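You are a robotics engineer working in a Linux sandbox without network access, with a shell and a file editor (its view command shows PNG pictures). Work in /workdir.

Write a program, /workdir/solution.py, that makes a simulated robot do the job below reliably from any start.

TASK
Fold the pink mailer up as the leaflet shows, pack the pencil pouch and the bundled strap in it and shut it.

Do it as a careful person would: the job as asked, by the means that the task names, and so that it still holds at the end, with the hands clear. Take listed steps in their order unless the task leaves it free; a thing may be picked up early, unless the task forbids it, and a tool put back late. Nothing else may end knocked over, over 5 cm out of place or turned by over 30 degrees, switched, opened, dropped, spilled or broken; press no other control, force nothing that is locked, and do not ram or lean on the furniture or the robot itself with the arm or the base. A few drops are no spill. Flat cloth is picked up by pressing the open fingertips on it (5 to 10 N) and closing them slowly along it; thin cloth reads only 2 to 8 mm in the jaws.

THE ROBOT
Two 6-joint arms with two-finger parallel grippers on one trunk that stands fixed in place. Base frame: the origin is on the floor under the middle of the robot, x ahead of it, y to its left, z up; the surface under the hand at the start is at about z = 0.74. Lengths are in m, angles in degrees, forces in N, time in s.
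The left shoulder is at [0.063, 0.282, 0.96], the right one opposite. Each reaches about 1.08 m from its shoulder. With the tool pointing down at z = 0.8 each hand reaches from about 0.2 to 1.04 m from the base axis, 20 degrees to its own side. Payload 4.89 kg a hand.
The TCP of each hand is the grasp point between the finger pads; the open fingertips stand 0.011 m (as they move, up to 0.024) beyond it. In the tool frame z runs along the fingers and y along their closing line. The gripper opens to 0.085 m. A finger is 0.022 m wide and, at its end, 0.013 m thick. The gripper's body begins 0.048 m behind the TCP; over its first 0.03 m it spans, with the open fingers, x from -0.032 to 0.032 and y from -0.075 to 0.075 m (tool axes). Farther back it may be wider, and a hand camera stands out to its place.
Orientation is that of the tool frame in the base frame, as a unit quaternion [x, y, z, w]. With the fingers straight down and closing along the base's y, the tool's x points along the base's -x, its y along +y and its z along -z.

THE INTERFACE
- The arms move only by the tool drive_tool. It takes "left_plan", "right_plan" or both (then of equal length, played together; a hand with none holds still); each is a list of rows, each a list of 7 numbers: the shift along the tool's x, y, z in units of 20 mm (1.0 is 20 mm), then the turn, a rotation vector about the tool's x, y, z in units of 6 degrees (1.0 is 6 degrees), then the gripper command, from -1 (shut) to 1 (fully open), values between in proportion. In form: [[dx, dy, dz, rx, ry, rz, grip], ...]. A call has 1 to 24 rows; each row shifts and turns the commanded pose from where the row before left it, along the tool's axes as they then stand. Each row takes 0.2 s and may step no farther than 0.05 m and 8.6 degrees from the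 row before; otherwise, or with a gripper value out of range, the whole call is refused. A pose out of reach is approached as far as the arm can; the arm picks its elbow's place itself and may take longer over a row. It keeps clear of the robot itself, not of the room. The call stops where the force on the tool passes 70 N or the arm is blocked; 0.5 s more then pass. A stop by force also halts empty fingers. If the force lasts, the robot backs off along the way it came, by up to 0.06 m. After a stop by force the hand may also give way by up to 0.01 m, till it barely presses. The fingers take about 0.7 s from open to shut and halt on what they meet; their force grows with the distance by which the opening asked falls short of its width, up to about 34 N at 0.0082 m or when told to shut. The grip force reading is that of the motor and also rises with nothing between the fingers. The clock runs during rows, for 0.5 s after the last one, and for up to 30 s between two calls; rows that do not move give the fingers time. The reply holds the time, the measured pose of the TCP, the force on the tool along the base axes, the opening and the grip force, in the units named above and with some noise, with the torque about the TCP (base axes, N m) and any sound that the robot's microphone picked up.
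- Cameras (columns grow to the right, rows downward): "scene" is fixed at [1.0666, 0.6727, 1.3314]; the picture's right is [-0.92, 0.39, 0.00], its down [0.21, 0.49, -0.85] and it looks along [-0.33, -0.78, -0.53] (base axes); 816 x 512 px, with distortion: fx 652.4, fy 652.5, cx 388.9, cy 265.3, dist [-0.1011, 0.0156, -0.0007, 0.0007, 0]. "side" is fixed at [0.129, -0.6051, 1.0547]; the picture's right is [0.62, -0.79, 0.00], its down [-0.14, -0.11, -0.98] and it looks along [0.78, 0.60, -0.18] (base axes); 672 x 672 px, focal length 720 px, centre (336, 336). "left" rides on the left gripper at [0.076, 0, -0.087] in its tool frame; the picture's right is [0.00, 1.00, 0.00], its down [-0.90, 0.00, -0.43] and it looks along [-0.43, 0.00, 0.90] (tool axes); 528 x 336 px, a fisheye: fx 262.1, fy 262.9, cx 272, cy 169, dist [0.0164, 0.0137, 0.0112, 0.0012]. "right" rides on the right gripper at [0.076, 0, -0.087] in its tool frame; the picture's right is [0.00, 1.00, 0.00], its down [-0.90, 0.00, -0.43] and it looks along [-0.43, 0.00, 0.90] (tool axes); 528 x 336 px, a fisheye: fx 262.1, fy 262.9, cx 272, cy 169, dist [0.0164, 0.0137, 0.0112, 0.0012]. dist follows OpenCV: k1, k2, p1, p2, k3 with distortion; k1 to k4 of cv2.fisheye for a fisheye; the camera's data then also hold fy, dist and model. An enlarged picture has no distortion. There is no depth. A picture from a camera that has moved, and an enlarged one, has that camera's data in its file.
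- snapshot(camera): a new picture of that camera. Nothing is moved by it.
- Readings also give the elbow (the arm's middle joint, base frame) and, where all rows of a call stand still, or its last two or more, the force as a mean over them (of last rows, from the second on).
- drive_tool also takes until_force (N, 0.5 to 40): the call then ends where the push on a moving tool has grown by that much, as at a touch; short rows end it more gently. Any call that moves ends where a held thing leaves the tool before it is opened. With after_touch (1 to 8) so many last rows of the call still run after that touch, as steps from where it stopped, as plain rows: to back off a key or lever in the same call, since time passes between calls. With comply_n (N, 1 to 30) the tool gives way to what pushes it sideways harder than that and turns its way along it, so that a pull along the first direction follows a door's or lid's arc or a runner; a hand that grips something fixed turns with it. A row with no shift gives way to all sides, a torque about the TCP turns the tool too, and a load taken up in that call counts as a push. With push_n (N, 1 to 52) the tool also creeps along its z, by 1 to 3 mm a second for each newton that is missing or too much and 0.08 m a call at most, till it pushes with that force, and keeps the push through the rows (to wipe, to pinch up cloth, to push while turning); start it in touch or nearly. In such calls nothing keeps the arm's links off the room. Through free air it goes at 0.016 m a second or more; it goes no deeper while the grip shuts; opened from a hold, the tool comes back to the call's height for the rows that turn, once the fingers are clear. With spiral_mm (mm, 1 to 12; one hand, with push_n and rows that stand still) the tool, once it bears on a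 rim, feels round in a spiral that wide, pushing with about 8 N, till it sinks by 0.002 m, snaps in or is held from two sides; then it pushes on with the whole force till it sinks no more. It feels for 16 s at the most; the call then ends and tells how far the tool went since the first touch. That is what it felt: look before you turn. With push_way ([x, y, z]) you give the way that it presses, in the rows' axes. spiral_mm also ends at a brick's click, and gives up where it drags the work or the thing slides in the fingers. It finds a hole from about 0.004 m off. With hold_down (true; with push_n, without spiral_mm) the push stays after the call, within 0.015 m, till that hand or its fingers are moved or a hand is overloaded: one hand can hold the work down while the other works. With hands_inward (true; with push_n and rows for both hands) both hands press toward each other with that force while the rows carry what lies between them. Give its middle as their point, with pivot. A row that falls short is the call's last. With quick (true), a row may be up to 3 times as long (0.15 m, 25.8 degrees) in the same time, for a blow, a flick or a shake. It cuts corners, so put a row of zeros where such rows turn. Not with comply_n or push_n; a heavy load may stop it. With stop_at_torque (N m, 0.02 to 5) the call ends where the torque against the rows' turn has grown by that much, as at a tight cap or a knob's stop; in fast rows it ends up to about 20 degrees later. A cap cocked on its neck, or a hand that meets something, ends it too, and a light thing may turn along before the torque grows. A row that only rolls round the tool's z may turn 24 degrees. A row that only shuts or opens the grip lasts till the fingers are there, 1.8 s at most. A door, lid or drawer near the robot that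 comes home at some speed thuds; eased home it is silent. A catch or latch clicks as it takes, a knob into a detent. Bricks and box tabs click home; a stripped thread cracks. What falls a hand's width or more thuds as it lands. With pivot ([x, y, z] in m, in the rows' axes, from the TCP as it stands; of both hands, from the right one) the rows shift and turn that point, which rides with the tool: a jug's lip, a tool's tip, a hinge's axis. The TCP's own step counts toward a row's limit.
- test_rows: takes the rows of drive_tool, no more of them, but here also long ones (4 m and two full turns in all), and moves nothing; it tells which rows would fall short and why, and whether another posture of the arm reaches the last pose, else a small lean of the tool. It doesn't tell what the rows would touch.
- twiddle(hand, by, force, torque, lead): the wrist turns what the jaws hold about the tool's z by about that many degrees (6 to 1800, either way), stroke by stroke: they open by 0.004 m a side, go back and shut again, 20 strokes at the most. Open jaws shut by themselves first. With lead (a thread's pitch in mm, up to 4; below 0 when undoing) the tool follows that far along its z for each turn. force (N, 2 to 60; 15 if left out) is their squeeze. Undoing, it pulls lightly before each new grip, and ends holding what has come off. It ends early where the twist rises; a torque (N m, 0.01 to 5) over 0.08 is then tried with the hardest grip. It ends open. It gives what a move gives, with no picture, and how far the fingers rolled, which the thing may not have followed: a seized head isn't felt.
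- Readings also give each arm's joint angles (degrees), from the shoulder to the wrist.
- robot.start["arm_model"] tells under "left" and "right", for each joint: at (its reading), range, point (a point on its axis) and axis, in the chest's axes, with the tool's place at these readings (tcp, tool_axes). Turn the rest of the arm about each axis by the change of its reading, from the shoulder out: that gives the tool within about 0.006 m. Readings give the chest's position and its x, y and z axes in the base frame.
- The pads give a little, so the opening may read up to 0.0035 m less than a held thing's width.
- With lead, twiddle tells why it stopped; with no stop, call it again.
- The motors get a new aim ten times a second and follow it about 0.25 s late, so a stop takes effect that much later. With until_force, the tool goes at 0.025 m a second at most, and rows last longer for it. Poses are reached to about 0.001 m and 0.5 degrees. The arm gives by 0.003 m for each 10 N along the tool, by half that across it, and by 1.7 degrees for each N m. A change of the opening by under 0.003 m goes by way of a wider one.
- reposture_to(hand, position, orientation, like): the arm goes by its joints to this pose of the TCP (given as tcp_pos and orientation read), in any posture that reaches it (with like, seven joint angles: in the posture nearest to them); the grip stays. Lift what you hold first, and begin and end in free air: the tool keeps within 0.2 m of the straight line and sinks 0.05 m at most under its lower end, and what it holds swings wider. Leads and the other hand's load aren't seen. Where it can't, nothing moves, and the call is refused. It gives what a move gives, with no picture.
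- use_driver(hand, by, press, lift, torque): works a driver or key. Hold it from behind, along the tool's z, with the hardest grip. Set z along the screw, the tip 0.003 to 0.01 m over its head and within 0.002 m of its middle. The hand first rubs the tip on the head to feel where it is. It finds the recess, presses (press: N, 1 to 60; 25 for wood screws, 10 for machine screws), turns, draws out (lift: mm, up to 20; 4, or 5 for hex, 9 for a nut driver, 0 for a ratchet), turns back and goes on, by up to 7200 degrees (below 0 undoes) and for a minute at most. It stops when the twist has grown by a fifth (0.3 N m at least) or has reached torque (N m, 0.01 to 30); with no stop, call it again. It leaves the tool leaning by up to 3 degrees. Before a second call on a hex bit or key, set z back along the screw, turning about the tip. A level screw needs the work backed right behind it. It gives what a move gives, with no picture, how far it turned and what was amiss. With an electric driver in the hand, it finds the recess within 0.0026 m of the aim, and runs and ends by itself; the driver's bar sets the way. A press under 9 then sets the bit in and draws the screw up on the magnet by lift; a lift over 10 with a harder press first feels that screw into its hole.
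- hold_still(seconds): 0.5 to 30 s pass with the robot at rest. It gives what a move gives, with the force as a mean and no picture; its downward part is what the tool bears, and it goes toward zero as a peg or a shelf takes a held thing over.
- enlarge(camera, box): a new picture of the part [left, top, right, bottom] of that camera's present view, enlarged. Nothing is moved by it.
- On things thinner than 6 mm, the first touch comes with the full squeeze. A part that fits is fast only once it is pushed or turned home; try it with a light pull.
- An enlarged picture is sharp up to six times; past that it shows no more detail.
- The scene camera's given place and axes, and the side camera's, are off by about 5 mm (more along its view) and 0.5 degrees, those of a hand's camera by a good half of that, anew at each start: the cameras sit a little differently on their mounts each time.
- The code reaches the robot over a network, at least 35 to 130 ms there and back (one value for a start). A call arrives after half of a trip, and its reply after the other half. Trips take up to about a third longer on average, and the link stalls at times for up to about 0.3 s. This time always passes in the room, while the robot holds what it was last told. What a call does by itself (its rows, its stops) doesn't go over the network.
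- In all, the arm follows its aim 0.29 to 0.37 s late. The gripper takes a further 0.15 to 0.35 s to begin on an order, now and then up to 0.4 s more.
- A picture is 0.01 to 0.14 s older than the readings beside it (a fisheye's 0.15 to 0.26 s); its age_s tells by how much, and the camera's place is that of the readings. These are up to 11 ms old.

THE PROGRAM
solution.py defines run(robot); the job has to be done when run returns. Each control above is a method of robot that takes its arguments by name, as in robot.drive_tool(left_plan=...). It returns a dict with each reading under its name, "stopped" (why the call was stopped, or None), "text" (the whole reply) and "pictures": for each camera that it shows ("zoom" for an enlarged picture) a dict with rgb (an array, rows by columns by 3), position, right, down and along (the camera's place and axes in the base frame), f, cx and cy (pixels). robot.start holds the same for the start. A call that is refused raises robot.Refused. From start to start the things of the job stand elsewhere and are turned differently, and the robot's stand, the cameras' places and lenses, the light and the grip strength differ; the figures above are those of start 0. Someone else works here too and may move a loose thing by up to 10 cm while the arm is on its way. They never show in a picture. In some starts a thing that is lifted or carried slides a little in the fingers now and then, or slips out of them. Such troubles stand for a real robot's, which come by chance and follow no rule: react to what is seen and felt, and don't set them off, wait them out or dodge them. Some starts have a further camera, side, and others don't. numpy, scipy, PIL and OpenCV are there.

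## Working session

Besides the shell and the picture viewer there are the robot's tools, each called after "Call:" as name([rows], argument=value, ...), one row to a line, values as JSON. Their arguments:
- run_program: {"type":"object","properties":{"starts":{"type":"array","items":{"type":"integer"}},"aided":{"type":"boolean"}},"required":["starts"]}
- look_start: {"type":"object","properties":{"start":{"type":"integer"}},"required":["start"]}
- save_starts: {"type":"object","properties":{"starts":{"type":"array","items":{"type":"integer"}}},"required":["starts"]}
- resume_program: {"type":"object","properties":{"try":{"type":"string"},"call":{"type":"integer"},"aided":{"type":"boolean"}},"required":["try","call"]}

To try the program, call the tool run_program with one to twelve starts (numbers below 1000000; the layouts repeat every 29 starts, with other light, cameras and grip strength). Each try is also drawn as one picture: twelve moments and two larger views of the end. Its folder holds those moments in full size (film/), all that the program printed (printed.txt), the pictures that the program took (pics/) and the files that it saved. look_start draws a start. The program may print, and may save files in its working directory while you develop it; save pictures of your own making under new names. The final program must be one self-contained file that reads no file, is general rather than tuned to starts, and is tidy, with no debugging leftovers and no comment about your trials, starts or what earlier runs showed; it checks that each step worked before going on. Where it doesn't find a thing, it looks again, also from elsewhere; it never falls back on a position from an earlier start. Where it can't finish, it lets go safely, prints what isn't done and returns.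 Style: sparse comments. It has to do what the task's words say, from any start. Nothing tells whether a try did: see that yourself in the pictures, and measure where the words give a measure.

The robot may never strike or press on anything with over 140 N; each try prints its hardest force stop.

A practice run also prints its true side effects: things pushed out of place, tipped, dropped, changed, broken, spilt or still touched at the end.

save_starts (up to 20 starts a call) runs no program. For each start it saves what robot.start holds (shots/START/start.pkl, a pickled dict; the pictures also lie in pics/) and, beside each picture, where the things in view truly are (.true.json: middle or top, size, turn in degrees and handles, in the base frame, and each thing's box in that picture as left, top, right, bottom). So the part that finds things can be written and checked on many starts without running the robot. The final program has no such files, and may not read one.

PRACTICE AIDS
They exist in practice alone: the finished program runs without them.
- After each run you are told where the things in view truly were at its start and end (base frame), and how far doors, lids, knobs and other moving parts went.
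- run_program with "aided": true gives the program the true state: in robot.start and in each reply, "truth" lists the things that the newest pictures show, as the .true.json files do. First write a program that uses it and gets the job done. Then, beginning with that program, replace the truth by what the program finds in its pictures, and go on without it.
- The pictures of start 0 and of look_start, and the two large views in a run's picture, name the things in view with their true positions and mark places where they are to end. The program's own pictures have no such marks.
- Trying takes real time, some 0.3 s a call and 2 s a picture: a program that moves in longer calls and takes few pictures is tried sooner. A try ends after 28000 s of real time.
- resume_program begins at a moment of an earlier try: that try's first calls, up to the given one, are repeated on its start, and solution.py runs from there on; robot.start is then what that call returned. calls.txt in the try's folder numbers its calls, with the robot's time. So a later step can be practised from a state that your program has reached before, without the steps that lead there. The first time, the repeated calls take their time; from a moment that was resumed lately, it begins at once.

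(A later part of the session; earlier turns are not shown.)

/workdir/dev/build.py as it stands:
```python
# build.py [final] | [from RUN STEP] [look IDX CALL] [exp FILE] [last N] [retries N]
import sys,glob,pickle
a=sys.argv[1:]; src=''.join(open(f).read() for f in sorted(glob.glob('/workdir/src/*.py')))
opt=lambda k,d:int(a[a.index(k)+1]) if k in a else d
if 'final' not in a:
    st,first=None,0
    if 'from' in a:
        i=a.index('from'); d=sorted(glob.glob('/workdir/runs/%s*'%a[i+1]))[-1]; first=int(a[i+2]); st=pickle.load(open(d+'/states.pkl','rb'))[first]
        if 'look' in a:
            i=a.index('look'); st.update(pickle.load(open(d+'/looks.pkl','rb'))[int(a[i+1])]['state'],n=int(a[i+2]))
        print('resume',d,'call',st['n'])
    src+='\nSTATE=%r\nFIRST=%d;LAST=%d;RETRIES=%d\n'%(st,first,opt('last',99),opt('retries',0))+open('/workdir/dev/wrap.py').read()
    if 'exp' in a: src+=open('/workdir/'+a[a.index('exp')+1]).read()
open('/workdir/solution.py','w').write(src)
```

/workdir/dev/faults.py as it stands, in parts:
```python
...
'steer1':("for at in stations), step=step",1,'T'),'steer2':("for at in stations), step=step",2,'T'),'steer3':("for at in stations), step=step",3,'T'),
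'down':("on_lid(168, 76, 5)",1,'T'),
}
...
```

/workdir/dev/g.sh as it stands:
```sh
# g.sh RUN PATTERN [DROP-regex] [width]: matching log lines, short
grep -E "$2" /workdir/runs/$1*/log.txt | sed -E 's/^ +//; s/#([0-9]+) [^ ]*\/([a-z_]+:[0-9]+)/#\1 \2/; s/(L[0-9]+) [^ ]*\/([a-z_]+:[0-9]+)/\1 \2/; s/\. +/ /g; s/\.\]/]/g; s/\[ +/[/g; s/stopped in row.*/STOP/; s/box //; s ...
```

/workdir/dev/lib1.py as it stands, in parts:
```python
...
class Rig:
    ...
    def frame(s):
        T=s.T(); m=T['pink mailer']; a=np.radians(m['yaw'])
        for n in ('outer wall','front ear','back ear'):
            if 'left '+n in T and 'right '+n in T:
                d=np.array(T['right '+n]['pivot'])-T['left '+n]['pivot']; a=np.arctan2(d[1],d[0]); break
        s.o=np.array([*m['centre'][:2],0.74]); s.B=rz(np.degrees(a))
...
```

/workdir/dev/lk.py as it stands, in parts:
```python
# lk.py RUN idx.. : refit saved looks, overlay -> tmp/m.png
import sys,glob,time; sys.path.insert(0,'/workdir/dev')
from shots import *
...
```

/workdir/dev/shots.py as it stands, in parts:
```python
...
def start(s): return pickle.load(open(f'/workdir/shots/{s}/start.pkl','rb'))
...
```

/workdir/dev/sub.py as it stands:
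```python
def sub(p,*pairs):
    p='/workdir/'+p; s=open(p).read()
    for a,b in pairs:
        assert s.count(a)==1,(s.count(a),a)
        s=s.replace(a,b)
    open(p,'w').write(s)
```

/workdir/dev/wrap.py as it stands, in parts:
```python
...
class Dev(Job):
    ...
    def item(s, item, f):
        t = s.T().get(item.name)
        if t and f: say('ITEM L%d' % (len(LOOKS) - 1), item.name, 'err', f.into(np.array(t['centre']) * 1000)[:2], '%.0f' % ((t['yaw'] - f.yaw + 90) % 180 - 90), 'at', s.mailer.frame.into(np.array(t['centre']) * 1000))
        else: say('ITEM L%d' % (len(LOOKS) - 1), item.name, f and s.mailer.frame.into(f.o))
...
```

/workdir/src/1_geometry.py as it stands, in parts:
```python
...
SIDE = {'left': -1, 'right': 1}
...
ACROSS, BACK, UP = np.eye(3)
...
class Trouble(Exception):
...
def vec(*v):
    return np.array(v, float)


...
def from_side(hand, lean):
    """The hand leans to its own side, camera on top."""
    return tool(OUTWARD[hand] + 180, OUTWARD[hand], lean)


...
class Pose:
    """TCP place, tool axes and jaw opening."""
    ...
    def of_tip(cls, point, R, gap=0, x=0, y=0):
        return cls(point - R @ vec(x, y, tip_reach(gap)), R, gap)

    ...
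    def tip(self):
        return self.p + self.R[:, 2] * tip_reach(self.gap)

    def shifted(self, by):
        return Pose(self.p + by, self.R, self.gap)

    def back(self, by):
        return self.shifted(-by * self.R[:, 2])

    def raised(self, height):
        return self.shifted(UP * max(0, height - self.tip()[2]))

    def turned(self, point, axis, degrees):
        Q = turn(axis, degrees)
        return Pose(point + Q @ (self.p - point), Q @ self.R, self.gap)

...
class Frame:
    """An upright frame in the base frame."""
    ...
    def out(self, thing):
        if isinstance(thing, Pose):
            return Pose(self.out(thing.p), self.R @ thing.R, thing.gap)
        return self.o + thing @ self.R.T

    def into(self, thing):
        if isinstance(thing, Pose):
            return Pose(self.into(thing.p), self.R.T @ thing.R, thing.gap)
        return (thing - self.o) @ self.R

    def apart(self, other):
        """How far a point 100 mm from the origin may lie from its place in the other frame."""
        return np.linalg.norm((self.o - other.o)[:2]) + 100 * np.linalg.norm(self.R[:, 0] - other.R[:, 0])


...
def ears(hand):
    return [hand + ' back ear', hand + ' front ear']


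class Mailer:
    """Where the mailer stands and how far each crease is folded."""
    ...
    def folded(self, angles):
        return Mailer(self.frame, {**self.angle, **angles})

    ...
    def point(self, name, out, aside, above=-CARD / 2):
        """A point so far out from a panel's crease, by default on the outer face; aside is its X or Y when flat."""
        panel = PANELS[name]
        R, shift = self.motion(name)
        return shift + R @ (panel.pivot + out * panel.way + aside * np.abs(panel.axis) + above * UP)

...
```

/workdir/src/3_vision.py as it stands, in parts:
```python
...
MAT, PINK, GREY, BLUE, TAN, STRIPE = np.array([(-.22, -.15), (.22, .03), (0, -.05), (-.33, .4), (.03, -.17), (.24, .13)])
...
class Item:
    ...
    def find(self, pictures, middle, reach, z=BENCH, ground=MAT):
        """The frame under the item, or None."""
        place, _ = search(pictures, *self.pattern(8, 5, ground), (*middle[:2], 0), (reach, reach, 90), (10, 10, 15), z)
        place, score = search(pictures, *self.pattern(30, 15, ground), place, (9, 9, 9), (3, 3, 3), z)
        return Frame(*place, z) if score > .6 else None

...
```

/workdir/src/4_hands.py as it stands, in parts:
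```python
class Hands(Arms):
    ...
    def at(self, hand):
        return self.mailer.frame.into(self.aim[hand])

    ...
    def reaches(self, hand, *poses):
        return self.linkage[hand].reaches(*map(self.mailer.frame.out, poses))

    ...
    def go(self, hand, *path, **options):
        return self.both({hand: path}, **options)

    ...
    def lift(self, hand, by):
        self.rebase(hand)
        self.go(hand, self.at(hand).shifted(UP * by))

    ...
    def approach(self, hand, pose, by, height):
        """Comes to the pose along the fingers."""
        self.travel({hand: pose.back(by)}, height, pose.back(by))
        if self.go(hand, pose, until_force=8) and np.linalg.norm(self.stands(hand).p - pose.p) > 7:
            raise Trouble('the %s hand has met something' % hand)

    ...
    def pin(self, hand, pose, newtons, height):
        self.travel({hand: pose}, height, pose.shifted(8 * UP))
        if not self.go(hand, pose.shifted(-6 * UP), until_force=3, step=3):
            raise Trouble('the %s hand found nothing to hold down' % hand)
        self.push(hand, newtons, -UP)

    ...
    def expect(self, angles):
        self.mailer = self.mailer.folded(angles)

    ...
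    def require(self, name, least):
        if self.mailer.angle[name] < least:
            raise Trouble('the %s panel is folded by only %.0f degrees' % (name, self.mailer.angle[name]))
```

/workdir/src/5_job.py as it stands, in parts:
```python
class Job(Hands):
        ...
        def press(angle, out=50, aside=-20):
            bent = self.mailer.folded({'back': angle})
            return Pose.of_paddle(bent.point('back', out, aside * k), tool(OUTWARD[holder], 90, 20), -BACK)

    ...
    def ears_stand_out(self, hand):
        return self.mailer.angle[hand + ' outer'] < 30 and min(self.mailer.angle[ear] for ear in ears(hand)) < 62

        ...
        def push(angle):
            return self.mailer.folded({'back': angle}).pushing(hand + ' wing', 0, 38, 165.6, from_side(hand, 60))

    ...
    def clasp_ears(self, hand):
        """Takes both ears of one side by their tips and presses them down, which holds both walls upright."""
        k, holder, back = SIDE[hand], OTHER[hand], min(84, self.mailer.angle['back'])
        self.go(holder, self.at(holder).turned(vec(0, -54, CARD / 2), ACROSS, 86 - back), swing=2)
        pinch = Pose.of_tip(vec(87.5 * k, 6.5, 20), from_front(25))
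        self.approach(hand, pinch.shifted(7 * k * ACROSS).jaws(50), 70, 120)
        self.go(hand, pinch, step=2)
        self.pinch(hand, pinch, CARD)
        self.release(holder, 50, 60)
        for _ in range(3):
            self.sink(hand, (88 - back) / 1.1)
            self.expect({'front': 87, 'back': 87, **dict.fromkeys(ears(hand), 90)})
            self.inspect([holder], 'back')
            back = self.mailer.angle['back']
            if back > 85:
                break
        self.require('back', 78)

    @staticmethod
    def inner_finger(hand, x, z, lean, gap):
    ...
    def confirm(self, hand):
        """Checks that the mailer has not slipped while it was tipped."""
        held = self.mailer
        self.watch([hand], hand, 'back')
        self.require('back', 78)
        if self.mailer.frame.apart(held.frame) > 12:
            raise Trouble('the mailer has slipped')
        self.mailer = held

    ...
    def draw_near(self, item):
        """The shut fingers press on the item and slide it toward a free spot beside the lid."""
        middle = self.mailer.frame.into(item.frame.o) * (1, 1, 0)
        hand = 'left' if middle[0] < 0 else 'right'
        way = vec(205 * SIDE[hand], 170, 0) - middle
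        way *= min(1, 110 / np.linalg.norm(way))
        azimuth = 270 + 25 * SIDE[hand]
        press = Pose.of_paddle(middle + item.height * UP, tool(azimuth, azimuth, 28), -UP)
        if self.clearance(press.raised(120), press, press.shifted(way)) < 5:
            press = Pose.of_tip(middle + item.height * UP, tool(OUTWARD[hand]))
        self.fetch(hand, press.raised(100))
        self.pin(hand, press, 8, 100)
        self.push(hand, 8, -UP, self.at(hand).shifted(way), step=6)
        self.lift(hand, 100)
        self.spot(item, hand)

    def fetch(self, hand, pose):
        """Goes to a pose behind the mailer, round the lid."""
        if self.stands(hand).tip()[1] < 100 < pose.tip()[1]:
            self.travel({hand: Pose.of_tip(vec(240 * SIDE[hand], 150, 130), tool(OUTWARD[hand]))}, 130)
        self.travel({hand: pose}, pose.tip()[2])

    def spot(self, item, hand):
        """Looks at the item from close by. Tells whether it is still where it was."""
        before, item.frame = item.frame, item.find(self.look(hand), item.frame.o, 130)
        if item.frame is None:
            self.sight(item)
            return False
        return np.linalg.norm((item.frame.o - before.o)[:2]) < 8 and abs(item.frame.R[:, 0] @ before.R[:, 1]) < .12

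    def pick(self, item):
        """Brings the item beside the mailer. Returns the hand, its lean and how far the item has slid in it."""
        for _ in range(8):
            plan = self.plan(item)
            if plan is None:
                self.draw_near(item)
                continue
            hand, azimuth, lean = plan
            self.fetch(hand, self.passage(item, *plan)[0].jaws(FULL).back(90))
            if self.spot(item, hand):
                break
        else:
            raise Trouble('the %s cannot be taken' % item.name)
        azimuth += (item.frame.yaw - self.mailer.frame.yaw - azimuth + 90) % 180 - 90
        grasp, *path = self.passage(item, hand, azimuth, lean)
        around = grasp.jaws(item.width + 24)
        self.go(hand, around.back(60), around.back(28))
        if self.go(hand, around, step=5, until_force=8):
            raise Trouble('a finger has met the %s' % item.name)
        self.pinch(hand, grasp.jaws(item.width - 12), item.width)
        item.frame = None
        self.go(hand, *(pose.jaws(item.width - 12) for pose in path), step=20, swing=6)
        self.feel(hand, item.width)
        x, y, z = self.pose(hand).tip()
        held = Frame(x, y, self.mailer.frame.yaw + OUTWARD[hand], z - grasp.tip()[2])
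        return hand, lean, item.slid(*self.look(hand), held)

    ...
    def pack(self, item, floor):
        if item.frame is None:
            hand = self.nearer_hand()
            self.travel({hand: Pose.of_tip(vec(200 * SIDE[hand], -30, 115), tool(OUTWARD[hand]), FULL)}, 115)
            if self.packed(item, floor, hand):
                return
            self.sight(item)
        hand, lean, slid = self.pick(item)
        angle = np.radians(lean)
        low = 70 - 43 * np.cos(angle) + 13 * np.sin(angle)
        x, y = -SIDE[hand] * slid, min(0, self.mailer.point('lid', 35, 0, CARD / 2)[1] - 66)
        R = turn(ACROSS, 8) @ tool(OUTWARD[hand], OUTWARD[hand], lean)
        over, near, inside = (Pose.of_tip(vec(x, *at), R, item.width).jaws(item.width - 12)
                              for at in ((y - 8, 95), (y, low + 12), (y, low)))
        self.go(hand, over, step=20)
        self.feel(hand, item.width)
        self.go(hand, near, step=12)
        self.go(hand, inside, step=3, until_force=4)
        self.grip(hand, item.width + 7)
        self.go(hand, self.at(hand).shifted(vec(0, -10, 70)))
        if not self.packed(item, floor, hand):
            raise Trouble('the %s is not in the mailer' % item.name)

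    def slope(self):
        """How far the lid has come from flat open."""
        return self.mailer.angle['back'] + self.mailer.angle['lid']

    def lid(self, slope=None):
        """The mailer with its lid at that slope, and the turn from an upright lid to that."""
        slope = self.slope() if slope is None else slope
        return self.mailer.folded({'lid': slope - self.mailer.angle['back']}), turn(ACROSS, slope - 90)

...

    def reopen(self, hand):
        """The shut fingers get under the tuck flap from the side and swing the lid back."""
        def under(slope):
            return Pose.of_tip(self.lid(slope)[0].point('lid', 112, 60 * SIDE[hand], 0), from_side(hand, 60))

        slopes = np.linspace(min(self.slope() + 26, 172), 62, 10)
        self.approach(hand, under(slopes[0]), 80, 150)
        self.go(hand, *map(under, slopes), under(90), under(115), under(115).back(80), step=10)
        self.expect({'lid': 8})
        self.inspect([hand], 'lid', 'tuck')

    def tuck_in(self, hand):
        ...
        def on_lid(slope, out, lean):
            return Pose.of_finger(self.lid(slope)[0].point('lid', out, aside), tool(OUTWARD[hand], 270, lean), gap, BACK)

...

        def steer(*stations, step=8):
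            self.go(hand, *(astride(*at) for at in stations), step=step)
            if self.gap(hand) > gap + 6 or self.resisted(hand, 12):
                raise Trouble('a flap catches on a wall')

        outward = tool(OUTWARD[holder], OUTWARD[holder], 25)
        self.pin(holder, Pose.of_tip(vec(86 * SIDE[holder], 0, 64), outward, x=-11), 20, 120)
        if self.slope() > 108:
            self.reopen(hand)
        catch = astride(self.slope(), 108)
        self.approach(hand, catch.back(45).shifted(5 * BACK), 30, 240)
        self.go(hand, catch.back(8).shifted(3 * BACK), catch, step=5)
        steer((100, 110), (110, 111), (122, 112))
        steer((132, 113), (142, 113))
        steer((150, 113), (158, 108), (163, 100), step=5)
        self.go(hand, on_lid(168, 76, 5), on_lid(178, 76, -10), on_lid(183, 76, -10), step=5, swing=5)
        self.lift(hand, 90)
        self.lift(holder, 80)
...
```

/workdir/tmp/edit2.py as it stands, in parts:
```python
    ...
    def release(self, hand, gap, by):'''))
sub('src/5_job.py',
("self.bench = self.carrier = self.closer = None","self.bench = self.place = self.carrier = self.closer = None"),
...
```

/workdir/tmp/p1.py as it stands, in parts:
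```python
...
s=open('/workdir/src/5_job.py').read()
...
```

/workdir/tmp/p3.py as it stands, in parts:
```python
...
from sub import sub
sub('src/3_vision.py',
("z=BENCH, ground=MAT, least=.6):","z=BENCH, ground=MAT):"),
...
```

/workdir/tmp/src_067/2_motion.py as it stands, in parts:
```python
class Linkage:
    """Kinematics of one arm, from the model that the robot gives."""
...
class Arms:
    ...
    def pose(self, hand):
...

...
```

```bash
cd /workdir && bash dev/g.sh 069_start15 '.' 'rfe|rbe|ro|rt|ri|lfe|lbe|lo|lt|li' 140 | awk '/STEP 12/{f=1} f' | grep -v TEXT | cut -c1-135; bash dev/g.sh 069_start13 'tuck_in' 'rfe|rbe|ro|rt|ri|lfe|lbe|lo|lt|li' 140 | sed -n 4,12p
```

```text
STEP 12 shutting the lid #495 t938
#497 tuck_in:1338 r [95 1 69] w0.0 F [0 0 0] -0.6 0.9 y-0.4 t0 | f=86 b=87 t=62 lw=91 rw=90
#498 tuck_in:1338 r [95 1 60] w0.0 F [0 -0 -0] -0.6 0.9 y-0.4 t0 | f=86 b=87 t=62 lw=91 rw=90  STOP
#499 tuck_in:1338 r [95 1 59] w0.0 F [1 -4 16] -0.6 0.9 y-0.4 t0 | f=86 b=87 t=61 lw=91 rw=90
#501 tuck_in:1342 l [-22 55 232] w31.5 F [1 1 0] -0.6 0.9 y-0.4 t0 | f=86 b=87 t=61 lw=91 rw=90
#502 tuck_in:1342 l [-23 54 205] w31.5 F [-0 1 -0] -0.6 0.9 y-0.4 t0 | f=86 b=87 t=61 lw=91 rw=90
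#503 tuck_in:1343 l [-21 50 160] w31.7 F [-0 -1 4] -0.6 1.9 y-0.4 t0 | f=86 b=87 t=104 lw=91 rw=90
#504 tuck_in:1344 l [-22 -1 133] w33.2 F [0 -1 5] -0.6 1.9 y-0.4 t0 | f=86 b=91 l=27 t=110 lw=91 rw=90
#505 tuck_in:1345 l [-22 -18 108] w33.1 F [-0 -2 5] -0.6 1.9 y-0.4 t0 | f=86 l=46 t=113 lw=91 rw=90
#506 tuck_in:1346 l [-22 -31 82] w33.7 F [3 0 2] -0.6 1.9 y-0.4 t0 | f=86 l=67 t=106 lw=91 rw=90
#507 tuck_in:1347 l [-22 -32 81] w32.0 F [-0 -1 2] -0.6 2.9 y-0.4 t0 | f=86 l=71 t=100 lw=91 rw=90  STOP
TROUBLE #507 INJECTED ['shut:1357', 'tuck_in:1347', 'go:627', 'both:614'] -0.6 2.9 y-0.4 t0 | f=86 l=71 t=100 lw=91 rw=90
#512  l [-22 -33 83] w57.1 F [-0 0 0] -1.6 2.9 y-0.4 t0 | f=86 l=62 t=101 lw=91 rw=90
#513  l [-24 -53 140] w57.1 F [-0 -0 0] -1.6 1.9 y-0.4 t0 | f=86 b=91 l=39 t=64 lw=91 rw=90
#514  l [-20 -55 251] w57.1 F [-0 -1 -0] -1.6 1.9 y-0.4 t0 | f=86 b=91 l=39 t=64 lw=91 rw=90
#515  r [97 3 56] w26.9 F [3 -0 17] -1.6 1.9 y-0.4 t0 | f=86 b=91 l=39 t=64 lw=91 rw=90
#516  r [123 2 102] w24.7 F [0 -0 -0] -1.6 1.9 y-0.4 t0 | f=86 b=91 l=39 t=64 lw=91 rw=90
#517  r [118 3 251] w24.7 F [-1 -0 -0] -1.6 1.9 y-0.4 t0 | f=86 l=39 t=64 lw=91 rw=90
#519 recover:1368 l [-219 -30 250] w0.0 F [1 -0 0] -1.6 1.9 y-0.7 t0 | t=64 lw=91 rw=90
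#520 recover:1370 l [-223 -30 169] w0.0 F [0 -0 -1] -1.6 1.9 y-0.7 t0 | lw=91 rw=90
SEE #523 L48 recover:1370 True [0.66, 0.94] -0.8 0.9 y-0.5 t0 | lw=91 rw=90(92)
#525 tuck_in:1338 r [93 0 66] w0.0 F [-0 1 -1] -0.8 0.9 y-0.1 t0 | f=86 b=91 l=39 t=64 lw=91 rw=90
#526 tuck_in:1338 r [97 1 59] w0.0 F [0 -0 0] -0.8 0.9 y-0.1 t0 | f=86 b=91 l=39 t=64 lw=91 rw=90  STOP
#527 tuck_in:1338 r [96 1 58] w0.0 F [1 -4 16] -0.8 0.9 y-0.1 t0 | f=86 b=91 l=39 t=64 lw=91 rw=90
#528 reopen:1314 l [-129 -42 153] w0.0 F [0 0 0] -0.8 0.9 y-0.1 t0 | f=86 b=91 l=39 t=64 lw=91 rw=90
#529 reopen:1314 l [-78 -41 125] w0.0 F [-2 -1 0] -0.7 1.9 y-0.5 t1 | l=40 t=76 lw=91 rw=90  STOP
TROUBLE #529 the left hand has met something ['shut:1357', 'tuck_in:1340', 'reopen:1314', 'approach:655'] -0.7 1.9 y-0.5 t1 | l=40 t=76
#534  l [-78 -41 125] w25.0 F [-4 -2 2] -0.7 1.9 y-0.1 t1 | l=40 t=84 lw=91 rw=90
#535  l [-129 -42 152] w24.9 F [0 -1 1] -0.7 1.9 y-0.1 t0 | f=86 b=88 l=39 t=64 lw=91 rw=90
#536  l [-134 -42 252] w24.9 F [0 -0 1] -0.7 1.9 y-0.1 t0 | f=86 b=88 l=39 t=64 lw=91 rw=90
#537  r [97 2 56] w27.1 F [3 0 17] -0.7 1.9 y-0.1 t0 | f=86 b=88 l=39 t=64 lw=91 rw=90
#538  r [121 0 102] w24.9 F [1 -0 0] -0.7 1.9 y-0.1 t0 | f=86 b=88 l=39 t=64 lw=91 rw=90
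#539  r [121 2 252] w24.9 F [-0 -1 0] -0.7 1.9 y-0.5 t0 | l=39 t=64 lw=91 rw=90
#541 recover:1368 l [-220 -27 249] w0.0 F [-1 -1 0] -0.7 1.9 y-0.5 t0 | t=64 lw=91 rw=90
#542 recover:1370 l [-220 -30 172] w0.0 F [0 -1 -0] -0.7 1.9 y-0.5 t0 | lw=91 rw=90
SEE #545 L49 recover:1370 True [0.93, 0.93] -0.4 1.1 y-0.2 t0 | lw=91 rw=90(92)
#547 tuck_in:1338 r [96 -3 68] w0.2 F [0 -0 0] -0.4 1.1 y0.2 t0 | f=86 b=88 l=39 t=64 lw=91 rw=90
#548 tuck_in:1338 r [97 -0 59] w0.2 F [-0 -0 0] -0.4 1.1 y0.2 t0 | f=86 b=88 l=39 t=64 lw=91 rw=90  STOP
#549 tuck_in:1338 r [96 0 58] w0.2 F [1 -4 16] -0.4 1.1 y0.2 t0 | f=86 b=88 l=39 t=64 lw=91 rw=90
#550 reopen:1314 l [-128 -42 151] w0.0 F [0 0 0] -0.4 1.1 y0.2 t0 | f=86 b=88 l=39 t=64 lw=91 rw=90
#551 reopen:1314 l [-60 -41 113] w0.0 F [-1 1 -0] -0.4 1.1 y-0.2 t0 | t=64 lw=91 rw=90
#553 reopen:1315 l [-132 10 204] w0.0 F [0 0 0] -1.4 2.1 y-0.8 t0 | f=86 b=84 l=-4 t=51 lw=91 rw=90
#554 reopen:1317 l [-219 -28 170] w0.0 F [-0 0 0] -1.4 2.1 y-0.8 t0 | f=86 b=84 l=-4 t=51 lw=91 rw=90
SEE #556 L50 reopen:1317 True [0.74, 0.93] -1.7 1.3 y-0.4 t0 | f=86 b=84(86) l=-4 t=51(63) lw=91 rw=90(92)
#558 tuck_in:1342 l [-20 59 233] w32.4 F [0 0 -0] -1.7 1.3 y-0.4 t0 | f=86 b=84 l=-4 t=51 lw=91 rw=90
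#559 tuck_in:1342 l [-23 61 206] w32.4 F [0 0 -1] -1.7 1.3 y-0.4 t0 | f=86 b=84 l=-4 t=51 lw=91 rw=90
#560 tuck_in:1343 l [-22 57 168] w34.5 F [-0 3 13] -1.7 1.3 y-0.4 t0 | f=86 b=84 l=-3 t=59 lw=91 rw=90
#561 tuck_in:1344 l [-23 -2 154] w40.1 F [-5 -18 42] -1.7 2.3 y-0.4 t0 | f=86 b=83 l=32 t=40 lw=91 rw=90
TROUBLE #561 the left hand did not get to its place ['shut:1357', 'tuck_in:1344', 'steer:1333', 'go:627'] -1.7 2.3 y-0.4 t0 | f=86 b=83
#566  l [-22 -1 136] w66.2 F [-2 -6 17] -1.7 3.3 y-0.4 t0 | f=86 b=83 l=30 t=52 lw=91 rw=90
#567  l [-23 -13 193] w65.7 F [-0 0 -0] -1.7 2.3 y-0.4 t0 | f=86 b=83 l=5 t=53 lw=91 rw=90
#568  l [-21 -15 251] w65.7 F [0 0 -0] -1.7 2.3 y-0.4 t0 | f=86 b=83 l=5 t=53 lw=91 rw=90
#569  r [97 1 56] w27.1 F [3 1 15] -1.7 2.3 y-0.4 t0 | f=86 b=83 l=5 t=53 lw=91 rw=90
#570  r [121 -1 102] w24.7 F [-1 -0 -0] -1.7 2.3 y-0.4 t0 | f=86 b=83 l=5 t=53 lw=91 rw=90
#571  r [122 4 250] w24.7 F [0 0 0] -1.7 2.3 y-0.4 t0 | f=86 l=5 t=53 lw=91 rw=90
END real 2408
#447 tuck_in:1342 r [21 51 235] w31.6 F [-1 -0 -0] -0.4 -0.0 y-0.0 t0 | f=86 b=88 t=61 lw=95 rw=85
#448 tuck_in:1342 r [22 54 203] w31.6 F [-0 0 -1] -0.4 -0.0 y-0.0 t0 | f=86 b=87 t=61 lw=95 rw=85
#449 tuck_in:1343 r [22 49 159] w32.4 F [0 -1 4] -0.4 -0.0 y-0.0 t0 | f=86 b=87 t=106 lw=95 rw=85
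#450 tuck_in:1344 r [22 -1 130] w32.7 F [-0 -1 3] -0.4 -0.0 y-0.0 t0 | f=86 b=91 l=27 t=115 lw=95 rw=85
#451 tuck_in:1345 r [23 -16 104] w33.5 F [1 1 1] -0.4 -0.0 y-0.0 t0 | f=86 l=46 t=121 lw=95 rw=88
#452 tuck_in:1346 r [23 -33 79] w33.5 F [-1 0 2] -0.4 -0.0 y-0.0 t0 | f=86 l=69 t=107 lw=95 rw=88
#453 tuck_in:1347 r [22 -33 79] w31.5 F [0 -2 3] 0.7 0.9 y-0.0 t0 | f=86 l=74 t=98 lw=95 rw=88  STOP
#454 tuck_in:1347 r [22 -33 63] w31.5 F [0 -2 4] 0.7 0.9 y-0.0 t0 | f=86 l=93 t=86 lw=95 rw=89
#455 tuck_in:1348 r [24 -33 153] w31.9 F [0 -1 -0] 0.7 0.9 y-0.0 t0 | f=86 b=90 l=93 t=86 lw=95 rw=89
```

```bash
cd /workdir && cat > tmp/edit3.py <<'EOF'
import sys; sys.path.insert(0,'/workdir/dev')
from sub import sub
sub('src/5_job.py',
("for ear in ears(hand)) < 62","for ear in ears(hand)) < 68"),
('''        self.require('back', 78)
        if self.mailer.frame.apart(held''','''        self.require('back', 78)
        self.require(hand + ' outer', 30)
        if self.mailer.frame.apart(held'''),
('"""Checks that the mailer has not slipped while it was tipped."""','"""Checks that the side flap has come up and that the mailer has not slipped while it was tipped."""'),
('''        self.fetch(hand, press.raised(100))
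        self.pin(hand, press, 8, 100)
        self.push(hand, 8, -UP, self.at(hand).shifted(way), step=6)
        self.lift(hand, 100)
        self.spot(item, hand)
''','''        self.fetch(hand, press.raised(100))
        if self.spot(item, hand):
            self.pin(hand, press, 8, 100)
            self.push(hand, 8, -UP, self.at(hand).shifted(way), step=6)
            self.lift(hand, 100)
            self.spot(item, hand)
'''),
('''        for _ in range(8):
            plan = self.plan(item)
''','''        for _ in range(10):
            if np.all(np.abs(self.mailer.frame.into(item.frame.o)[:2]) < (95, 60)):
                raise Trouble('the %s lies across the mailer' % item.name)
            plan = self.plan(item)
'''),
('''        item.frame = None
        self.go(hand, *(pose.jaws''','''        self.go(hand, *(pose.jaws'''),
('''        hand, lean, slid = self.pick(item)
''','''        try:
            hand, lean, slid = self.pick(item)
        finally:
            item.frame = None
'''),
('''    def reopen(self, hand):
        """The shut fingers get under the tuck flap from the side and swing the lid back."""
        def under(slope):
            return Pose.of_tip(self.lid(slope)[0].point('lid', 112, 60 * SIDE[hand], 0), from_side(hand, 60))

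        slopes = np.linspace(min(self.slope() + 26, 172), 62, 10)
        self.approach(hand, under(slopes[0]), 80, 150)
        self.go(hand, *map(under, slopes), under(90), under(115), under(115).back(80), step=10)
        self.expect({'lid': 8})
''','''    def reopen(self, hand, to):
        """The shut fingers get under the tuck flap from the side and swing the lid back."""
        def under(slope):
            return Pose.of_tip(self.lid(slope)[0].point('lid', 108, 62 * SIDE[hand], 0), from_side(hand, 72))

        slopes = np.linspace(min(self.slope() + 34, 172), to, 10)
        self.approach(hand, under(slopes[0]), 80, 100)
        self.go(hand, *map(under, (*slopes, 105, 125)), under(125).back(80), step=10)
        self.expect({'lid': 12})
'''),
('''        if self.slope() > 108:
            self.reopen(hand)
''','''        for to in 84, 76, 68:
            if self.slope() > 104:
                self.reopen(hand, to)
'''),
)
sub('src/3_vision.py',("return Frame(*place, z) if score > .6 else None","return Frame(*place, z) if score > (.6 if ground is MAT else .5) else None"))
sub('dev/faults.py',("'down':(\"on_lid(168, 76, 5)\",1,'T'),","'down':(\"self.lift(holder, 80)\",1,'T'),'shove':(\"self.go(holder, grasp.turned(-k * pivot\",1,'shove'),'shove2':(\"self.go(holder, grasp.turned(-k * pivot\",2,'shove'),"),
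("        if a:\n","        if a=='shove':\n            p=s.at(h); s.go(h,p.turned(p.tip(),UP,28).shifted(vec(20,30,0)),step=10,swing=3); raise Trouble('SHOVED')\n        if a:\n"))
EOF
python tmp/edit3.py && cat > tmp/t.py <<'EOF'
import sys; sys.path.insert(0,'/workdir/dev')
from lk import *
st=pickle.load(open('/workdir/shots/0/start.pkl','rb'))
K={h:Linkage(st,h) for h in SIDE}
for fr in (670,110,-90),(680,40,-90),(672,-97,-89),(660,-200,-90),(546,-45,-75),(560,60,-106),(670,200,-90):
    F=Frame(*fr); hand='left' if fr[1]>-45 else 'right'; m=Mailer(F).folded({'back':89}); r=[]
    for lean in 60,66,72:
        P=[F.out(Pose.of_tip(m.folded({'lid':s-89}).point('lid',108,62*SIDE[hand],0),from_side(hand,lean))) for s in (164,130,100,68,125)]
        r.append(K[hand].reaches(P[0].back(80),*P,P[-1].back(80)))
    print(fr,hand,r)
EOF
python tmp/t.py
```

```text
(670, 110, -90) left [True, True, True]
(680, 40, -90) left [True, True, True]
(672, -97, -89) right [True, True, True]
(660, -200, -90) right [True, True, True]
(546, -45, -75) right [True, True, True]
(560, 60, -106) left [True, True, True]
(670, 200, -90) left [True, True, True]
```

```bash
cd /workdir && python dev/faults.py "12:shove,steer2 17:slip2,down 18:back2,opened1,steer3 19:shove2,drop2,wing2" && python dev/build.py retries 12 exp tmp/faults_exp.py
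```

```text
(no output)
```

Call:
run_program(starts=[12,17,18,19], aided=true)

```text
start 12: the program ran to its end; ended at 892 s after 433 calls; force stops 0; side effects: none; picture: runs/070_start12/film.png
truly, at the start (base frame, m): pink mailer middle [0.718, 0.108, 0.741], turned -111.0 degrees; pencil pouch middle [0.997, 0.234, 0.749], turned -94.0 degrees; pink mailer inside top [0.722, 0.106, 0.743], turned -111.0 degrees; bundled strap middle [0.916, -0.169, 0.748], turned -32.0 degrees; pink mailer left front ear middle [0.682, 0.241, 0.741], turned to -0.0 degrees (shut 90.0, open 0.0); pivot pin middle [0.715, -0.32, 0.763], turned -90.0 degrees; pink mailer right inner wall middle [0.65, -0.065, 0.741], turned to 0.0 degrees (shut 90.0, open 0.0); pink mailer front wall middle [0.641, 0.138, 0.741], turned to 0.0 degrees (shut 90.0, open 0.0); pink mailer left outer wall middle [0.762, 0.22, 0.741], turned to -0.0 degrees (shut 90.0, open 0.0); ball grip middle [0.715, -0.405, 0.758], turned -90.0 degrees; pink mailer left wall top middle [0.774, 0.251, 0.741], turned to 0.0 degrees (shut 90.0, open 0.0); pink mailer left inner wall middle [0.786, 0.281, 0.741], turned to 0.0 degrees (shut 90.0, open 0.0); return spring middle [0.785, -0.32, 0.755], turned -90.0 degrees; pink mailer right wall top middle [0.662, -0.035, 0.741], turned to 0.0 degrees (shut 90.0, open 0.0); press ram middle [0.865, -0.32, 0.791], turned -90.0 degrees; pink mailer right outer wall middle [0.674, -0.004, 0.741], turned to -0.0 degrees (shut 90.0, open 0.0)
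truly, at the end (base frame, m): pink mailer middle [0.671, 0.057, 0.741], turned -86.0 degrees; pencil pouch middle [0.664, 0.055, 0.752], turned 94.0 degrees; pink mailer inside top [0.675, 0.058, 0.743], turned -86.0 degrees; bundled strap middle [0.665, 0.059, 0.769], turned 94.0 degrees; pink mailer right wall top middle [0.677, -0.03, 0.801], turned to 90.2 degrees (shut 90.0, open 0.0); pink mailer left wall top middle [0.665, 0.145, 0.8], turned to 91.6 degrees (shut 90.0, open 0.0); pink mailer right outer wall middle [0.677, -0.034, 0.771], turned to 89.5 degrees (shut 90.0, open 0.0); pink mailer right front ear middle [0.645, -0.032, 0.771], turned to 89.4 degrees (shut 90.0, open 0.0); pink mailer left outer wall middle [0.665, 0.148, 0.771], turned to 89.5 degrees (shut 90.0, open 0.0); pink mailer left front ear middle [0.633, 0.143, 0.771], turned to 89.4 degrees (shut 90.0, open 0.0); pink mailer right lid wing middle [0.677, -0.022, 0.777], turned to 89.9 degrees (shut 90.0, open 0.0); pink mailer right inner wall middle [0.677, -0.026, 0.772], turned to 89.1 degrees (shut 90.0, open 0.0); pink mailer left lid wing middle [0.667, 0.137, 0.777], turned to 89.4 degrees (shut 90.0, open 0.0); pink mailer left inner wall middle [0.666, 0.141, 0.771], turned to 87.7 degrees (shut 90.0, open 0.0); pink mailer right back ear middle [0.706, -0.028, 0.769], turned to 89.5 degrees (shut 90.0, open 0.0); pink mailer left back ear middle [0.695, 0.147, 0.769], turned to 89.5 degrees (shut 90.0, open 0.0)
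truly, parts that move: pink mailer left front ear turns from 90 (shut) to 0 (open) degrees: -0 at the start, -1.3 to 161.7 on the way, 89.4 at the end; pink mailer right inner wall turns from 90 (shut) to 0 (open) degrees: 0 at the start, -0.2 to 109 on the way, 89.1 at the end; pink mailer front wall turns from 90 (shut) to 0 (open) degrees: 0 at the start, 0 to 97.2 on the way, 86.1 at the end; pink mailer left outer wall turns from 90 (shut) to 0 (open) degrees: -0 at the start, -0.1 to 90.4 on the way, 89.5 at the end; pink mailer left wall top turns from 90 (shut) to 0 (open) degrees: 0 at the start, 0 to 93.8 on the way, 91.6 at the end; pink mailer left inner wall turns from 90 (shut) to 0 (open) degrees: 0 at the start, 0 to 106.5 on the way, 87.7 at the end; pink mailer right wall top turns from 90 (shut) to 0 (open) degrees: 0 at the start, -0.3 to 93.5 on the way, 90.2 at the end; pink mailer right outer wall turns from 90 (shut) to 0 (open) degrees: -0 at the start, -0 to 90.4 on the way, 89.5 at the end
faults ['shove', 'T']
TROUBLE #142 SHOVED ['first_side:1111', 'roll_side:1074', 'raise_side:1040', 'go:627'] box 10.7 71.1 y27.2 t7 | f=88 b=87 lfe=90 lbe=90 rfe=77 rbe=78
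TROUBLE #381 INJECTED ['shut:1364', 'tuck_in:1352', 'steer:1339', 'go:627'] box -0.2 0.3 y-0.7 t0 | f=86 l=46 t=119 lfe=89 lw=90 lt=92 rfe=90 rbe=90 rw=90 ro=90 rt=90 ri=89
done box 1.3 -4.1 y-0.8 t0 | lfe=89 lbe=90 lw=89 lo=90 lt=92 li=88 rfe=89 rbe=90 rw=90 ro=90 rt=90 ri=89 wing z [0.777, 0.777]

start 17: the program ran to its end; ended at 774 s after 392 calls; force stops 0; side effects: none; picture: runs/070_start17/film.png
truly, at the start (base frame, m): pink mailer middle [0.708, -0.047, 0.741], turned -108.0 degrees; pencil pouch middle [0.933, 0.109, 0.749], turned 164.0 degrees; pink mailer inside top [0.712, -0.048, 0.743], turned -108.0 degrees; bundled strap middle [0.946, -0.298, 0.748], turned -48.0 degrees; pivot pin middle [0.715, -0.47, 0.763], turned -90.0 degrees; press ram middle [0.865, -0.47, 0.791], turned -90.0 degrees; return spring middle [0.785, -0.47, 0.755], turned -90.0 degrees; ball grip middle [0.715, -0.555, 0.758], turned -90.0 degrees; pink mailer right inner wall middle [0.649, -0.223, 0.741], turned to 0.0 degrees (shut 90.0, open 0.0); pink mailer left front ear middle [0.665, 0.084, 0.741], turned to -0.0 degrees (shut 90.0, open 0.0); upper die middle [0.785, -0.555, 0.752], turned -90.0 degrees; pink mailer right wall top middle [0.66, -0.193, 0.741], turned to 0.0 degrees (shut 90.0, open 0.0); lower die middle [0.865, -0.528, 0.762], turned -90.0 degrees; die block middle [0.865, -0.526, 0.751], turned -90.0 degrees; pink mailer right back ear middle [0.751, -0.179, 0.741], turned to 0.0 degrees (shut 90.0, open 0.0); depth stop middle [0.865, -0.582, 0.771], turned -90.0 degrees
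truly, at the end (base frame, m): pink mailer middle [0.682, -0.054, 0.741], turned -84.0 degrees; pencil pouch middle [0.675, -0.052, 0.752], turned 96.0 degrees; pink mailer inside top [0.686, -0.054, 0.743], turned -84.0 degrees; bundled strap middle [0.676, -0.052, 0.769], turned 97.0 degrees; pink mailer right wall top middle [0.69, -0.142, 0.8], turned to 91.4 degrees (shut 90.0, open 0.0); pink mailer left wall top middle [0.673, 0.033, 0.8], turned to 90.7 degrees (shut 90.0, open 0.0); pink mailer right outer wall middle [0.69, -0.145, 0.771], turned to 89.5 degrees (shut 90.0, open 0.0); pink mailer right front ear middle [0.658, -0.145, 0.771], turned to 89.4 degrees (shut 90.0, open 0.0); pink mailer right lid wing middle [0.69, -0.134, 0.777], turned to 89.0 degrees (shut 90.0, open 0.0); pink mailer left outer wall middle [0.673, 0.036, 0.771], turned to 89.5 degrees (shut 90.0, open 0.0); pink mailer right inner wall middle [0.69, -0.138, 0.771], turned to 87.9 degrees (shut 90.0, open 0.0); pink mailer left front ear middle [0.641, 0.03, 0.771], turned to 89.4 degrees (shut 90.0, open 0.0); pink mailer right back ear middle [0.72, -0.139, 0.769], turned to 89.5 degrees (shut 90.0, open 0.0); pink mailer left lid wing middle [0.675, 0.025, 0.777], turned to 89.4 degrees (shut 90.0, open 0.0); pink mailer left inner wall middle [0.673, 0.029, 0.771], turned to 88.7 degrees (shut 90.0, open 0.0); pink mailer left back ear middle [0.703, 0.036, 0.769], turned to 89.5 degrees (shut 90.0, open 0.0)
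truly, parts that move: pink mailer right inner wall turns from 90 (shut) to 0 (open) degrees: 0 at the start, 0 to 109.3 on the way, 87.9 at the end; pink mailer left front ear turns from 90 (shut) to 0 (open) degrees: -0 at the start, -1 to 152.8 on the way, 89.4 at the end; pink mailer right wall top turns from 90 (shut) to 0 (open) degrees: 0 at the start, 0 to 93.9 on the way, 91.4 at the end; pink mailer right back ear turns from 90 (shut) to 0 (open) degrees: 0 at the start, -29 to 149.7 on the way, 89.5 at the end; pink mailer right outer wall turns from 90 (shut) to 0 (open) degrees: -0 at the start, -0 to 90.4 on the way, 89.5 at the end; pink mailer left inner wall turns from 90 (shut) to 0 (open) degrees: 0 at the start, 0 to 108.9 on the way, 88.7 at the end; pink mailer right lid wing turns from 90 (shut) to 0 (open) degrees: 0 at the start, -0.8 to 164 on the way, 89 at the end; pink mailer left wall top turns from 90 (shut) to 0 (open) degrees: 0 at the start, 0 to 93.8 on the way, 90.7 at the end
faults ['slip', 'T']
TROUBLE #199 the left outer panel is folded by only 1 degrees ['second_side:1120', 'roll_side:1074', 'raise_side:1045', 'confirm:1056'] box 0.3 0.1 y0.1 t0 | f=87 lfe=78 lbe=77 li=0 rfe=89 rbe=90 ro=90 rt=92 ri=87
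TROUBLE #363 INJECTED ['shut:1364', 'tuck_in:1356', 'lift:639', 'go:627'] box 1.1 0.5 y0.2 t0 | f=87 l=95 t=84 lfe=89 lbe=89 lw=89 lo=90 lt=91 li=88 rfe=89 rw=89 rt=92
done box 0.2 -2.9 y-0.2 t0 | lfe=89 lbe=90 lw=89 lo=90 lt=91 li=89 rfe=89 rbe=90 rw=89 ro=90 rt=91 ri=88 wing z [0.777, 0.777]

start 18: the program ran to its end; ended at 1052 s after 522 calls; force stops 0; side effects: none; picture: runs/070_start18/film.png
truly, at the start (base frame, m): pink mailer middle [0.735, 0.08, 0.741], turned -109.0 degrees; pencil pouch middle [0.958, 0.253, 0.749], turned -120.0 degrees; pink mailer inside top [0.739, 0.078, 0.743], turned -109.0 degrees; bundled strap middle [0.785, -0.168, 0.748], turned 23.0 degrees; pink mailer right inner wall middle [0.675, -0.096, 0.741], turned to 0.0 degrees (shut 90.0, open 0.0); pink mailer right wall top middle [0.686, -0.066, 0.741], turned to 0.0 degrees (shut 90.0, open 0.0); pink mailer right outer wall middle [0.696, -0.034, 0.741], turned to -0.0 degrees (shut 90.0, open 0.0); pink mailer left front ear middle [0.692, 0.211, 0.741], turned to -0.0 degrees (shut 90.0, open 0.0); pink mailer right front ear middle [0.621, 0.001, 0.741], turned to -0.0 degrees (shut 90.0, open 0.0); pivot pin middle [0.715, -0.32, 0.763], turned -90.0 degrees; pink mailer right back ear middle [0.777, -0.052, 0.741], turned to 0.0 degrees (shut 90.0, open 0.0); pink mailer front wall middle [0.656, 0.106, 0.741], turned to 0.0 degrees (shut 90.0, open 0.0); return spring middle [0.785, -0.32, 0.755], turned -90.0 degrees; press ram middle [0.865, -0.32, 0.791], turned -90.0 degrees; pink mailer left outer wall middle [0.773, 0.194, 0.741], turned to -0.0 degrees (shut 90.0, open 0.0); pink mailer left wall top middle [0.784, 0.225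, 0.741], turned to 0.0 degrees (shut 90.0, open 0.0)
truly, at the end (base frame, m): pink mailer middle [0.649, 0.095, 0.741], turned -88.0 degrees; pencil pouch middle [0.64, 0.099, 0.752], turned 93.0 degrees; pink mailer inside top [0.653, 0.095, 0.743], turned -88.0 degrees; bundled strap middle [0.639, 0.095, 0.769], turned 92.0 degrees; pink mailer left wall top middle [0.646, 0.183, 0.8], turned to 92.0 degrees (shut 90.0, open 0.0); pink mailer right wall top middle [0.652, 0.007, 0.801], turned to 89.4 degrees (shut 90.0, open 0.0); pink mailer left front ear middle [0.614, 0.182, 0.771], turned to 89.4 degrees (shut 90.0, open 0.0); pink mailer left outer wall middle [0.646, 0.186, 0.771], turned to 89.5 degrees (shut 90.0, open 0.0); pink mailer right outer wall middle [0.652, 0.004, 0.771], turned to 89.5 degrees (shut 90.0, open 0.0); pink mailer right front ear middle [0.619, 0.006, 0.771], turned to 89.4 degrees (shut 90.0, open 0.0); pink mailer left lid wing middle [0.649, 0.175, 0.777], turned to 89.0 degrees (shut 90.0, open 0.0); pink mailer left inner wall middle [0.646, 0.179, 0.771], turned to 87.3 degrees (shut 90.0, open 0.0); pink mailer right lid wing middle [0.654, 0.015, 0.777], turned to 89.4 degrees (shut 90.0, open 0.0); pink mailer right inner wall middle [0.651, 0.011, 0.772], turned to 89.9 degrees (shut 90.0, open 0.0); pink mailer left back ear middle [0.677, 0.184, 0.77], turned to 89.5 degrees (shut 90.0, open 0.0); pink mailer right back ear middle [0.682, 0.008, 0.77], turned to 89.5 degrees (shut 90.0, open 0.0)
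truly, parts that move: pink mailer right inner wall turns from 90 (shut) to 0 (open) degrees: 0 at the start, -1.1 to 109.6 on the way, 89.9 at the end; pink mailer right wall top turns from 90 (shut) to 0 (open) degrees: 0 at the start, 0 to 93.1 on the way, 89.4 at the end; pink mailer right outer wall turns from 90 (shut) to 0 (open) degrees: -0 at the start, -1.1 to 90.4 on the way, 89.5 at the end; pink mailer left front ear turns from 90 (shut) to 0 (open) degrees: -0 at the start, -1.2 to 156.5 on the way, 89.4 at the end; pink mailer right front ear turns from 90 (shut) to 0 (open) degrees: -0 at the start, -1.2 to 155.1 on the way, 89.4 at the end; pink mailer right back ear turns from 90 (shut) to 0 (open) degrees: 0 at the start, -27.3 to 149.5 on the way, 89.5 at the end; pink mailer front wall turns from 90 (shut) to 0 (open) degrees: 0 at the start, 0 to 97 on the way, 85.7 at the end; pink mailer left outer wall turns from 90 (shut) to 0 (open) degrees: -0 at the start, -0.1 to 90.4 on the way, 89.5 at the end
faults ['T', 'T', 'T']
TROUBLE #67 INJECTED ['raise_back:940', 'go:627', 'both:614', 'move:1537'] box 0.5 -0.1 y-0.5 t0 | f=67 b=131 l=7
TROUBLE #174 the mailer is not to be seen ['first_side:1111', 'roll_side:1074', 'raise_side:1045', 'confirm:1054'] box -5.7 1.1 y0.7 t9 | f=86 b=87 lfe=94 lbe=95 lo=9 rfe=53 rbe=59 ro=10 rt=21 ri=8
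TROUBLE #255 INJECTED ['first_side:1111', 'roll_side:1077', 'go:627', 'both:614'] box -0.6 2.9 y-0.1 t0 | f=89 lfe=90 lbe=90 rfe=89 rbe=89 ro=89 rt=82 ri=9
TROUBLE #471 INJECTED ['shut:1364', 'tuck_in:1353', 'steer:1339', 'go:627'] box -0.5 2.0 y-0.2 t0 | f=86 l=73 t=98 lfe=89 lw=88 lt=92 rfe=89 rbe=90 rw=89 ro=90 rt=90 ri=90
done box -0.3 -3.3 y-0.0 t0 | lfe=89 lbe=90 lw=89 lo=90 lt=92 li=87 rfe=89 rbe=90 rw=89 ro=90 rt=89 ri=90 wing z [0.777, 0.777]

start 19: the program ran to its end; ended at 1043 s after 524 calls; force stops 0; side effects: none; picture: runs/070_start19/film.png
truly, at the start (base frame, m): pink mailer middle [0.693, -0.033, 0.741], turned -78.0 degrees; pencil pouch middle [0.911, 0.207, 0.749], turned 95.0 degrees; pink mailer inside top [0.697, -0.032, 0.743], turned -78.0 degrees; bundled strap middle [0.86, -0.244, 0.748], turned -111.0 degrees; pink mailer left inner wall middle [0.653, 0.148, 0.741], turned to 0.0 degrees (shut 90.0, open 0.0); pink mailer left wall top middle [0.66, 0.116, 0.741], turned to 0.0 degrees (shut 90.0, open 0.0); pink mailer left front ear middle [0.589, 0.058, 0.741], turned to -0.0 degrees (shut 90.0, open 0.0); pink mailer right front ear middle [0.636, -0.159, 0.741], turned to -0.0 degrees (shut 90.0, open 0.0); pink mailer left outer wall middle [0.667, 0.084, 0.741], turned to -0.0 degrees (shut 90.0, open 0.0); pink mailer front wall middle [0.611, -0.051, 0.741], turned to 0.0 degrees (shut 90.0, open 0.0); pink mailer right wall top middle [0.726, -0.183, 0.741], turned to 0.0 degrees (shut 90.0, open 0.0); pink mailer right inner wall middle [0.733, -0.215, 0.741], turned to 0.0 degrees (shut 90.0, open 0.0); pink mailer right outer wall middle [0.719, -0.151, 0.741], turned to -0.0 degrees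 (shut 90.0, open 0.0); pivot pin middle [0.715, -0.37, 0.763], turned -90.0 degrees; pink mailer left back ear middle [0.749, 0.093, 0.741], turned to 0.0 degrees (shut 90.0, open 0.0); ball grip middle [0.715, -0.455, 0.758], turned -90.0 degrees
truly, at the end (base frame, m): pink mailer middle [0.67, 0.004, 0.741], turned -90.0 degrees; pencil pouch middle [0.664, 0.004, 0.752], turned 91.0 degrees; pink mailer inside top [0.674, 0.004, 0.743], turned -90.0 degrees; bundled strap middle [0.662, 0.004, 0.769], turned 90.0 degrees; pink mailer left wall top middle [0.67, 0.091, 0.8], turned to 92.1 degrees (shut 90.0, open 0.0); pink mailer right wall top middle [0.669, -0.084, 0.801], turned to 89.0 degrees (shut 90.0, open 0.0); pink mailer left front ear middle [0.638, 0.091, 0.771], turned to 89.4 degrees (shut 90.0, open 0.0); pink mailer left outer wall middle [0.67, 0.095, 0.771], turned to 89.5 degrees (shut 90.0, open 0.0); pink mailer right outer wall middle [0.669, -0.087, 0.771], turned to 89.5 degrees (shut 90.0, open 0.0); pink mailer right front ear middle [0.637, -0.084, 0.771], turned to 89.4 degrees (shut 90.0, open 0.0); pink mailer right lid wing middle [0.67, -0.076, 0.777], turned to 89.8 degrees (shut 90.0, open 0.0); pink mailer right inner wall middle [0.669, -0.08, 0.772], turned to 90.4 degrees (shut 90.0, open 0.0); pink mailer left inner wall middle [0.67, 0.087, 0.771], turned to 87.2 degrees (shut 90.0, open 0.0); pink mailer left lid wing middle [0.671, 0.082, 0.777], turned to 93.0 degrees (shut 90.0, open 0.0); pink mailer right back ear middle [0.699, -0.084, 0.769], turned to 89.5 degrees (shut 90.0, open 0.0); pink mailer left back ear middle [0.7, 0.091, 0.769], turned to 89.5 degrees (shut 90.0, open 0.0)
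truly, parts that move: pink mailer left inner wall turns from 90 (shut) to 0 (open) degrees: 0 at the start, 0 to 109.3 on the way, 87.2 at the end; pink mailer left wall top turns from 90 (shut) to 0 (open) degrees: 0 at the start, 0 to 93.8 on the way, 92.1 at the end; pink mailer left front ear turns from 90 (shut) to 0 (open) degrees: -0 at the start, -1.3 to 155.7 on the way, 89.4 at the end; pink mailer right front ear turns from 90 (shut) to 0 (open) degrees: -0 at the start, -1.3 to 146.4 on the way, 89.4 at the end; pink mailer left outer wall turns from 90 (shut) to 0 (open) degrees: -0 at the start, -0 to 90.4 on the way, 89.5 at the end; pink mailer front wall turns from 90 (shut) to 0 (open) degrees: 0 at the start, 0 to 98.5 on the way, 85.7 at the end; pink mailer right wall top turns from 90 (shut) to 0 (open) degrees: 0 at the start, 0 to 93.4 on the way, 89 at the end; pink mailer right inner wall turns from 90 (shut) to 0 (open) degrees: 0 at the start, 0 to 109.3 on the way, 90.4 at the end
faults ['shove', 'open', 'T']
TROUBLE #29 the front panel is folded by only 0 degrees ['raise_front:860', 'require:749'] box -0.2 0.6 y-0.1 t0 |
TROUBLE #115 the back panel is folded by only 2 degrees ['raise_back:948', 'require:749'] box -0.9 -0.1 y-0.2 t0 |
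TROUBLE #268 SHOVED ['second_side:1120', 'roll_side:1074', 'raise_side:1040', 'go:627'] box -0.7 7.5 y27.4 t12 | f=87 b=86 lfe=79 rfe=89 rbe=89 ro=90 rt=92 ri=87
TROUBLE #374 the right hand does not hold what it should ['<lambda>:771', 'pack:1233', 'pick:1211', 'feel:683'] box 0.6 0.2 y-0.6 t0 | lfe=89 lo=90 lt=93 rfe=89 rbe=89 ro=90 rt=92 ri=87
TROUBLE #463 INJECTED ['second_wing:1308', 'fold_wing:1281', 'go:627', 'both:614'] box 0.1 -1.1 y-0.0 t1 | f=86 b=86 lbe=89 lw=88 lt=92 rfe=89 rbe=89 rw=90 ro=90 rt=92 ri=89
done box 0.1 -2.9 y-0.4 t0 | lfe=89 lbe=90 lw=93 lo=90 lt=92 li=87 rfe=89 rbe=90 rw=90 ro=90 rt=89 ri=90 wing z [0.777, 0.777]
```

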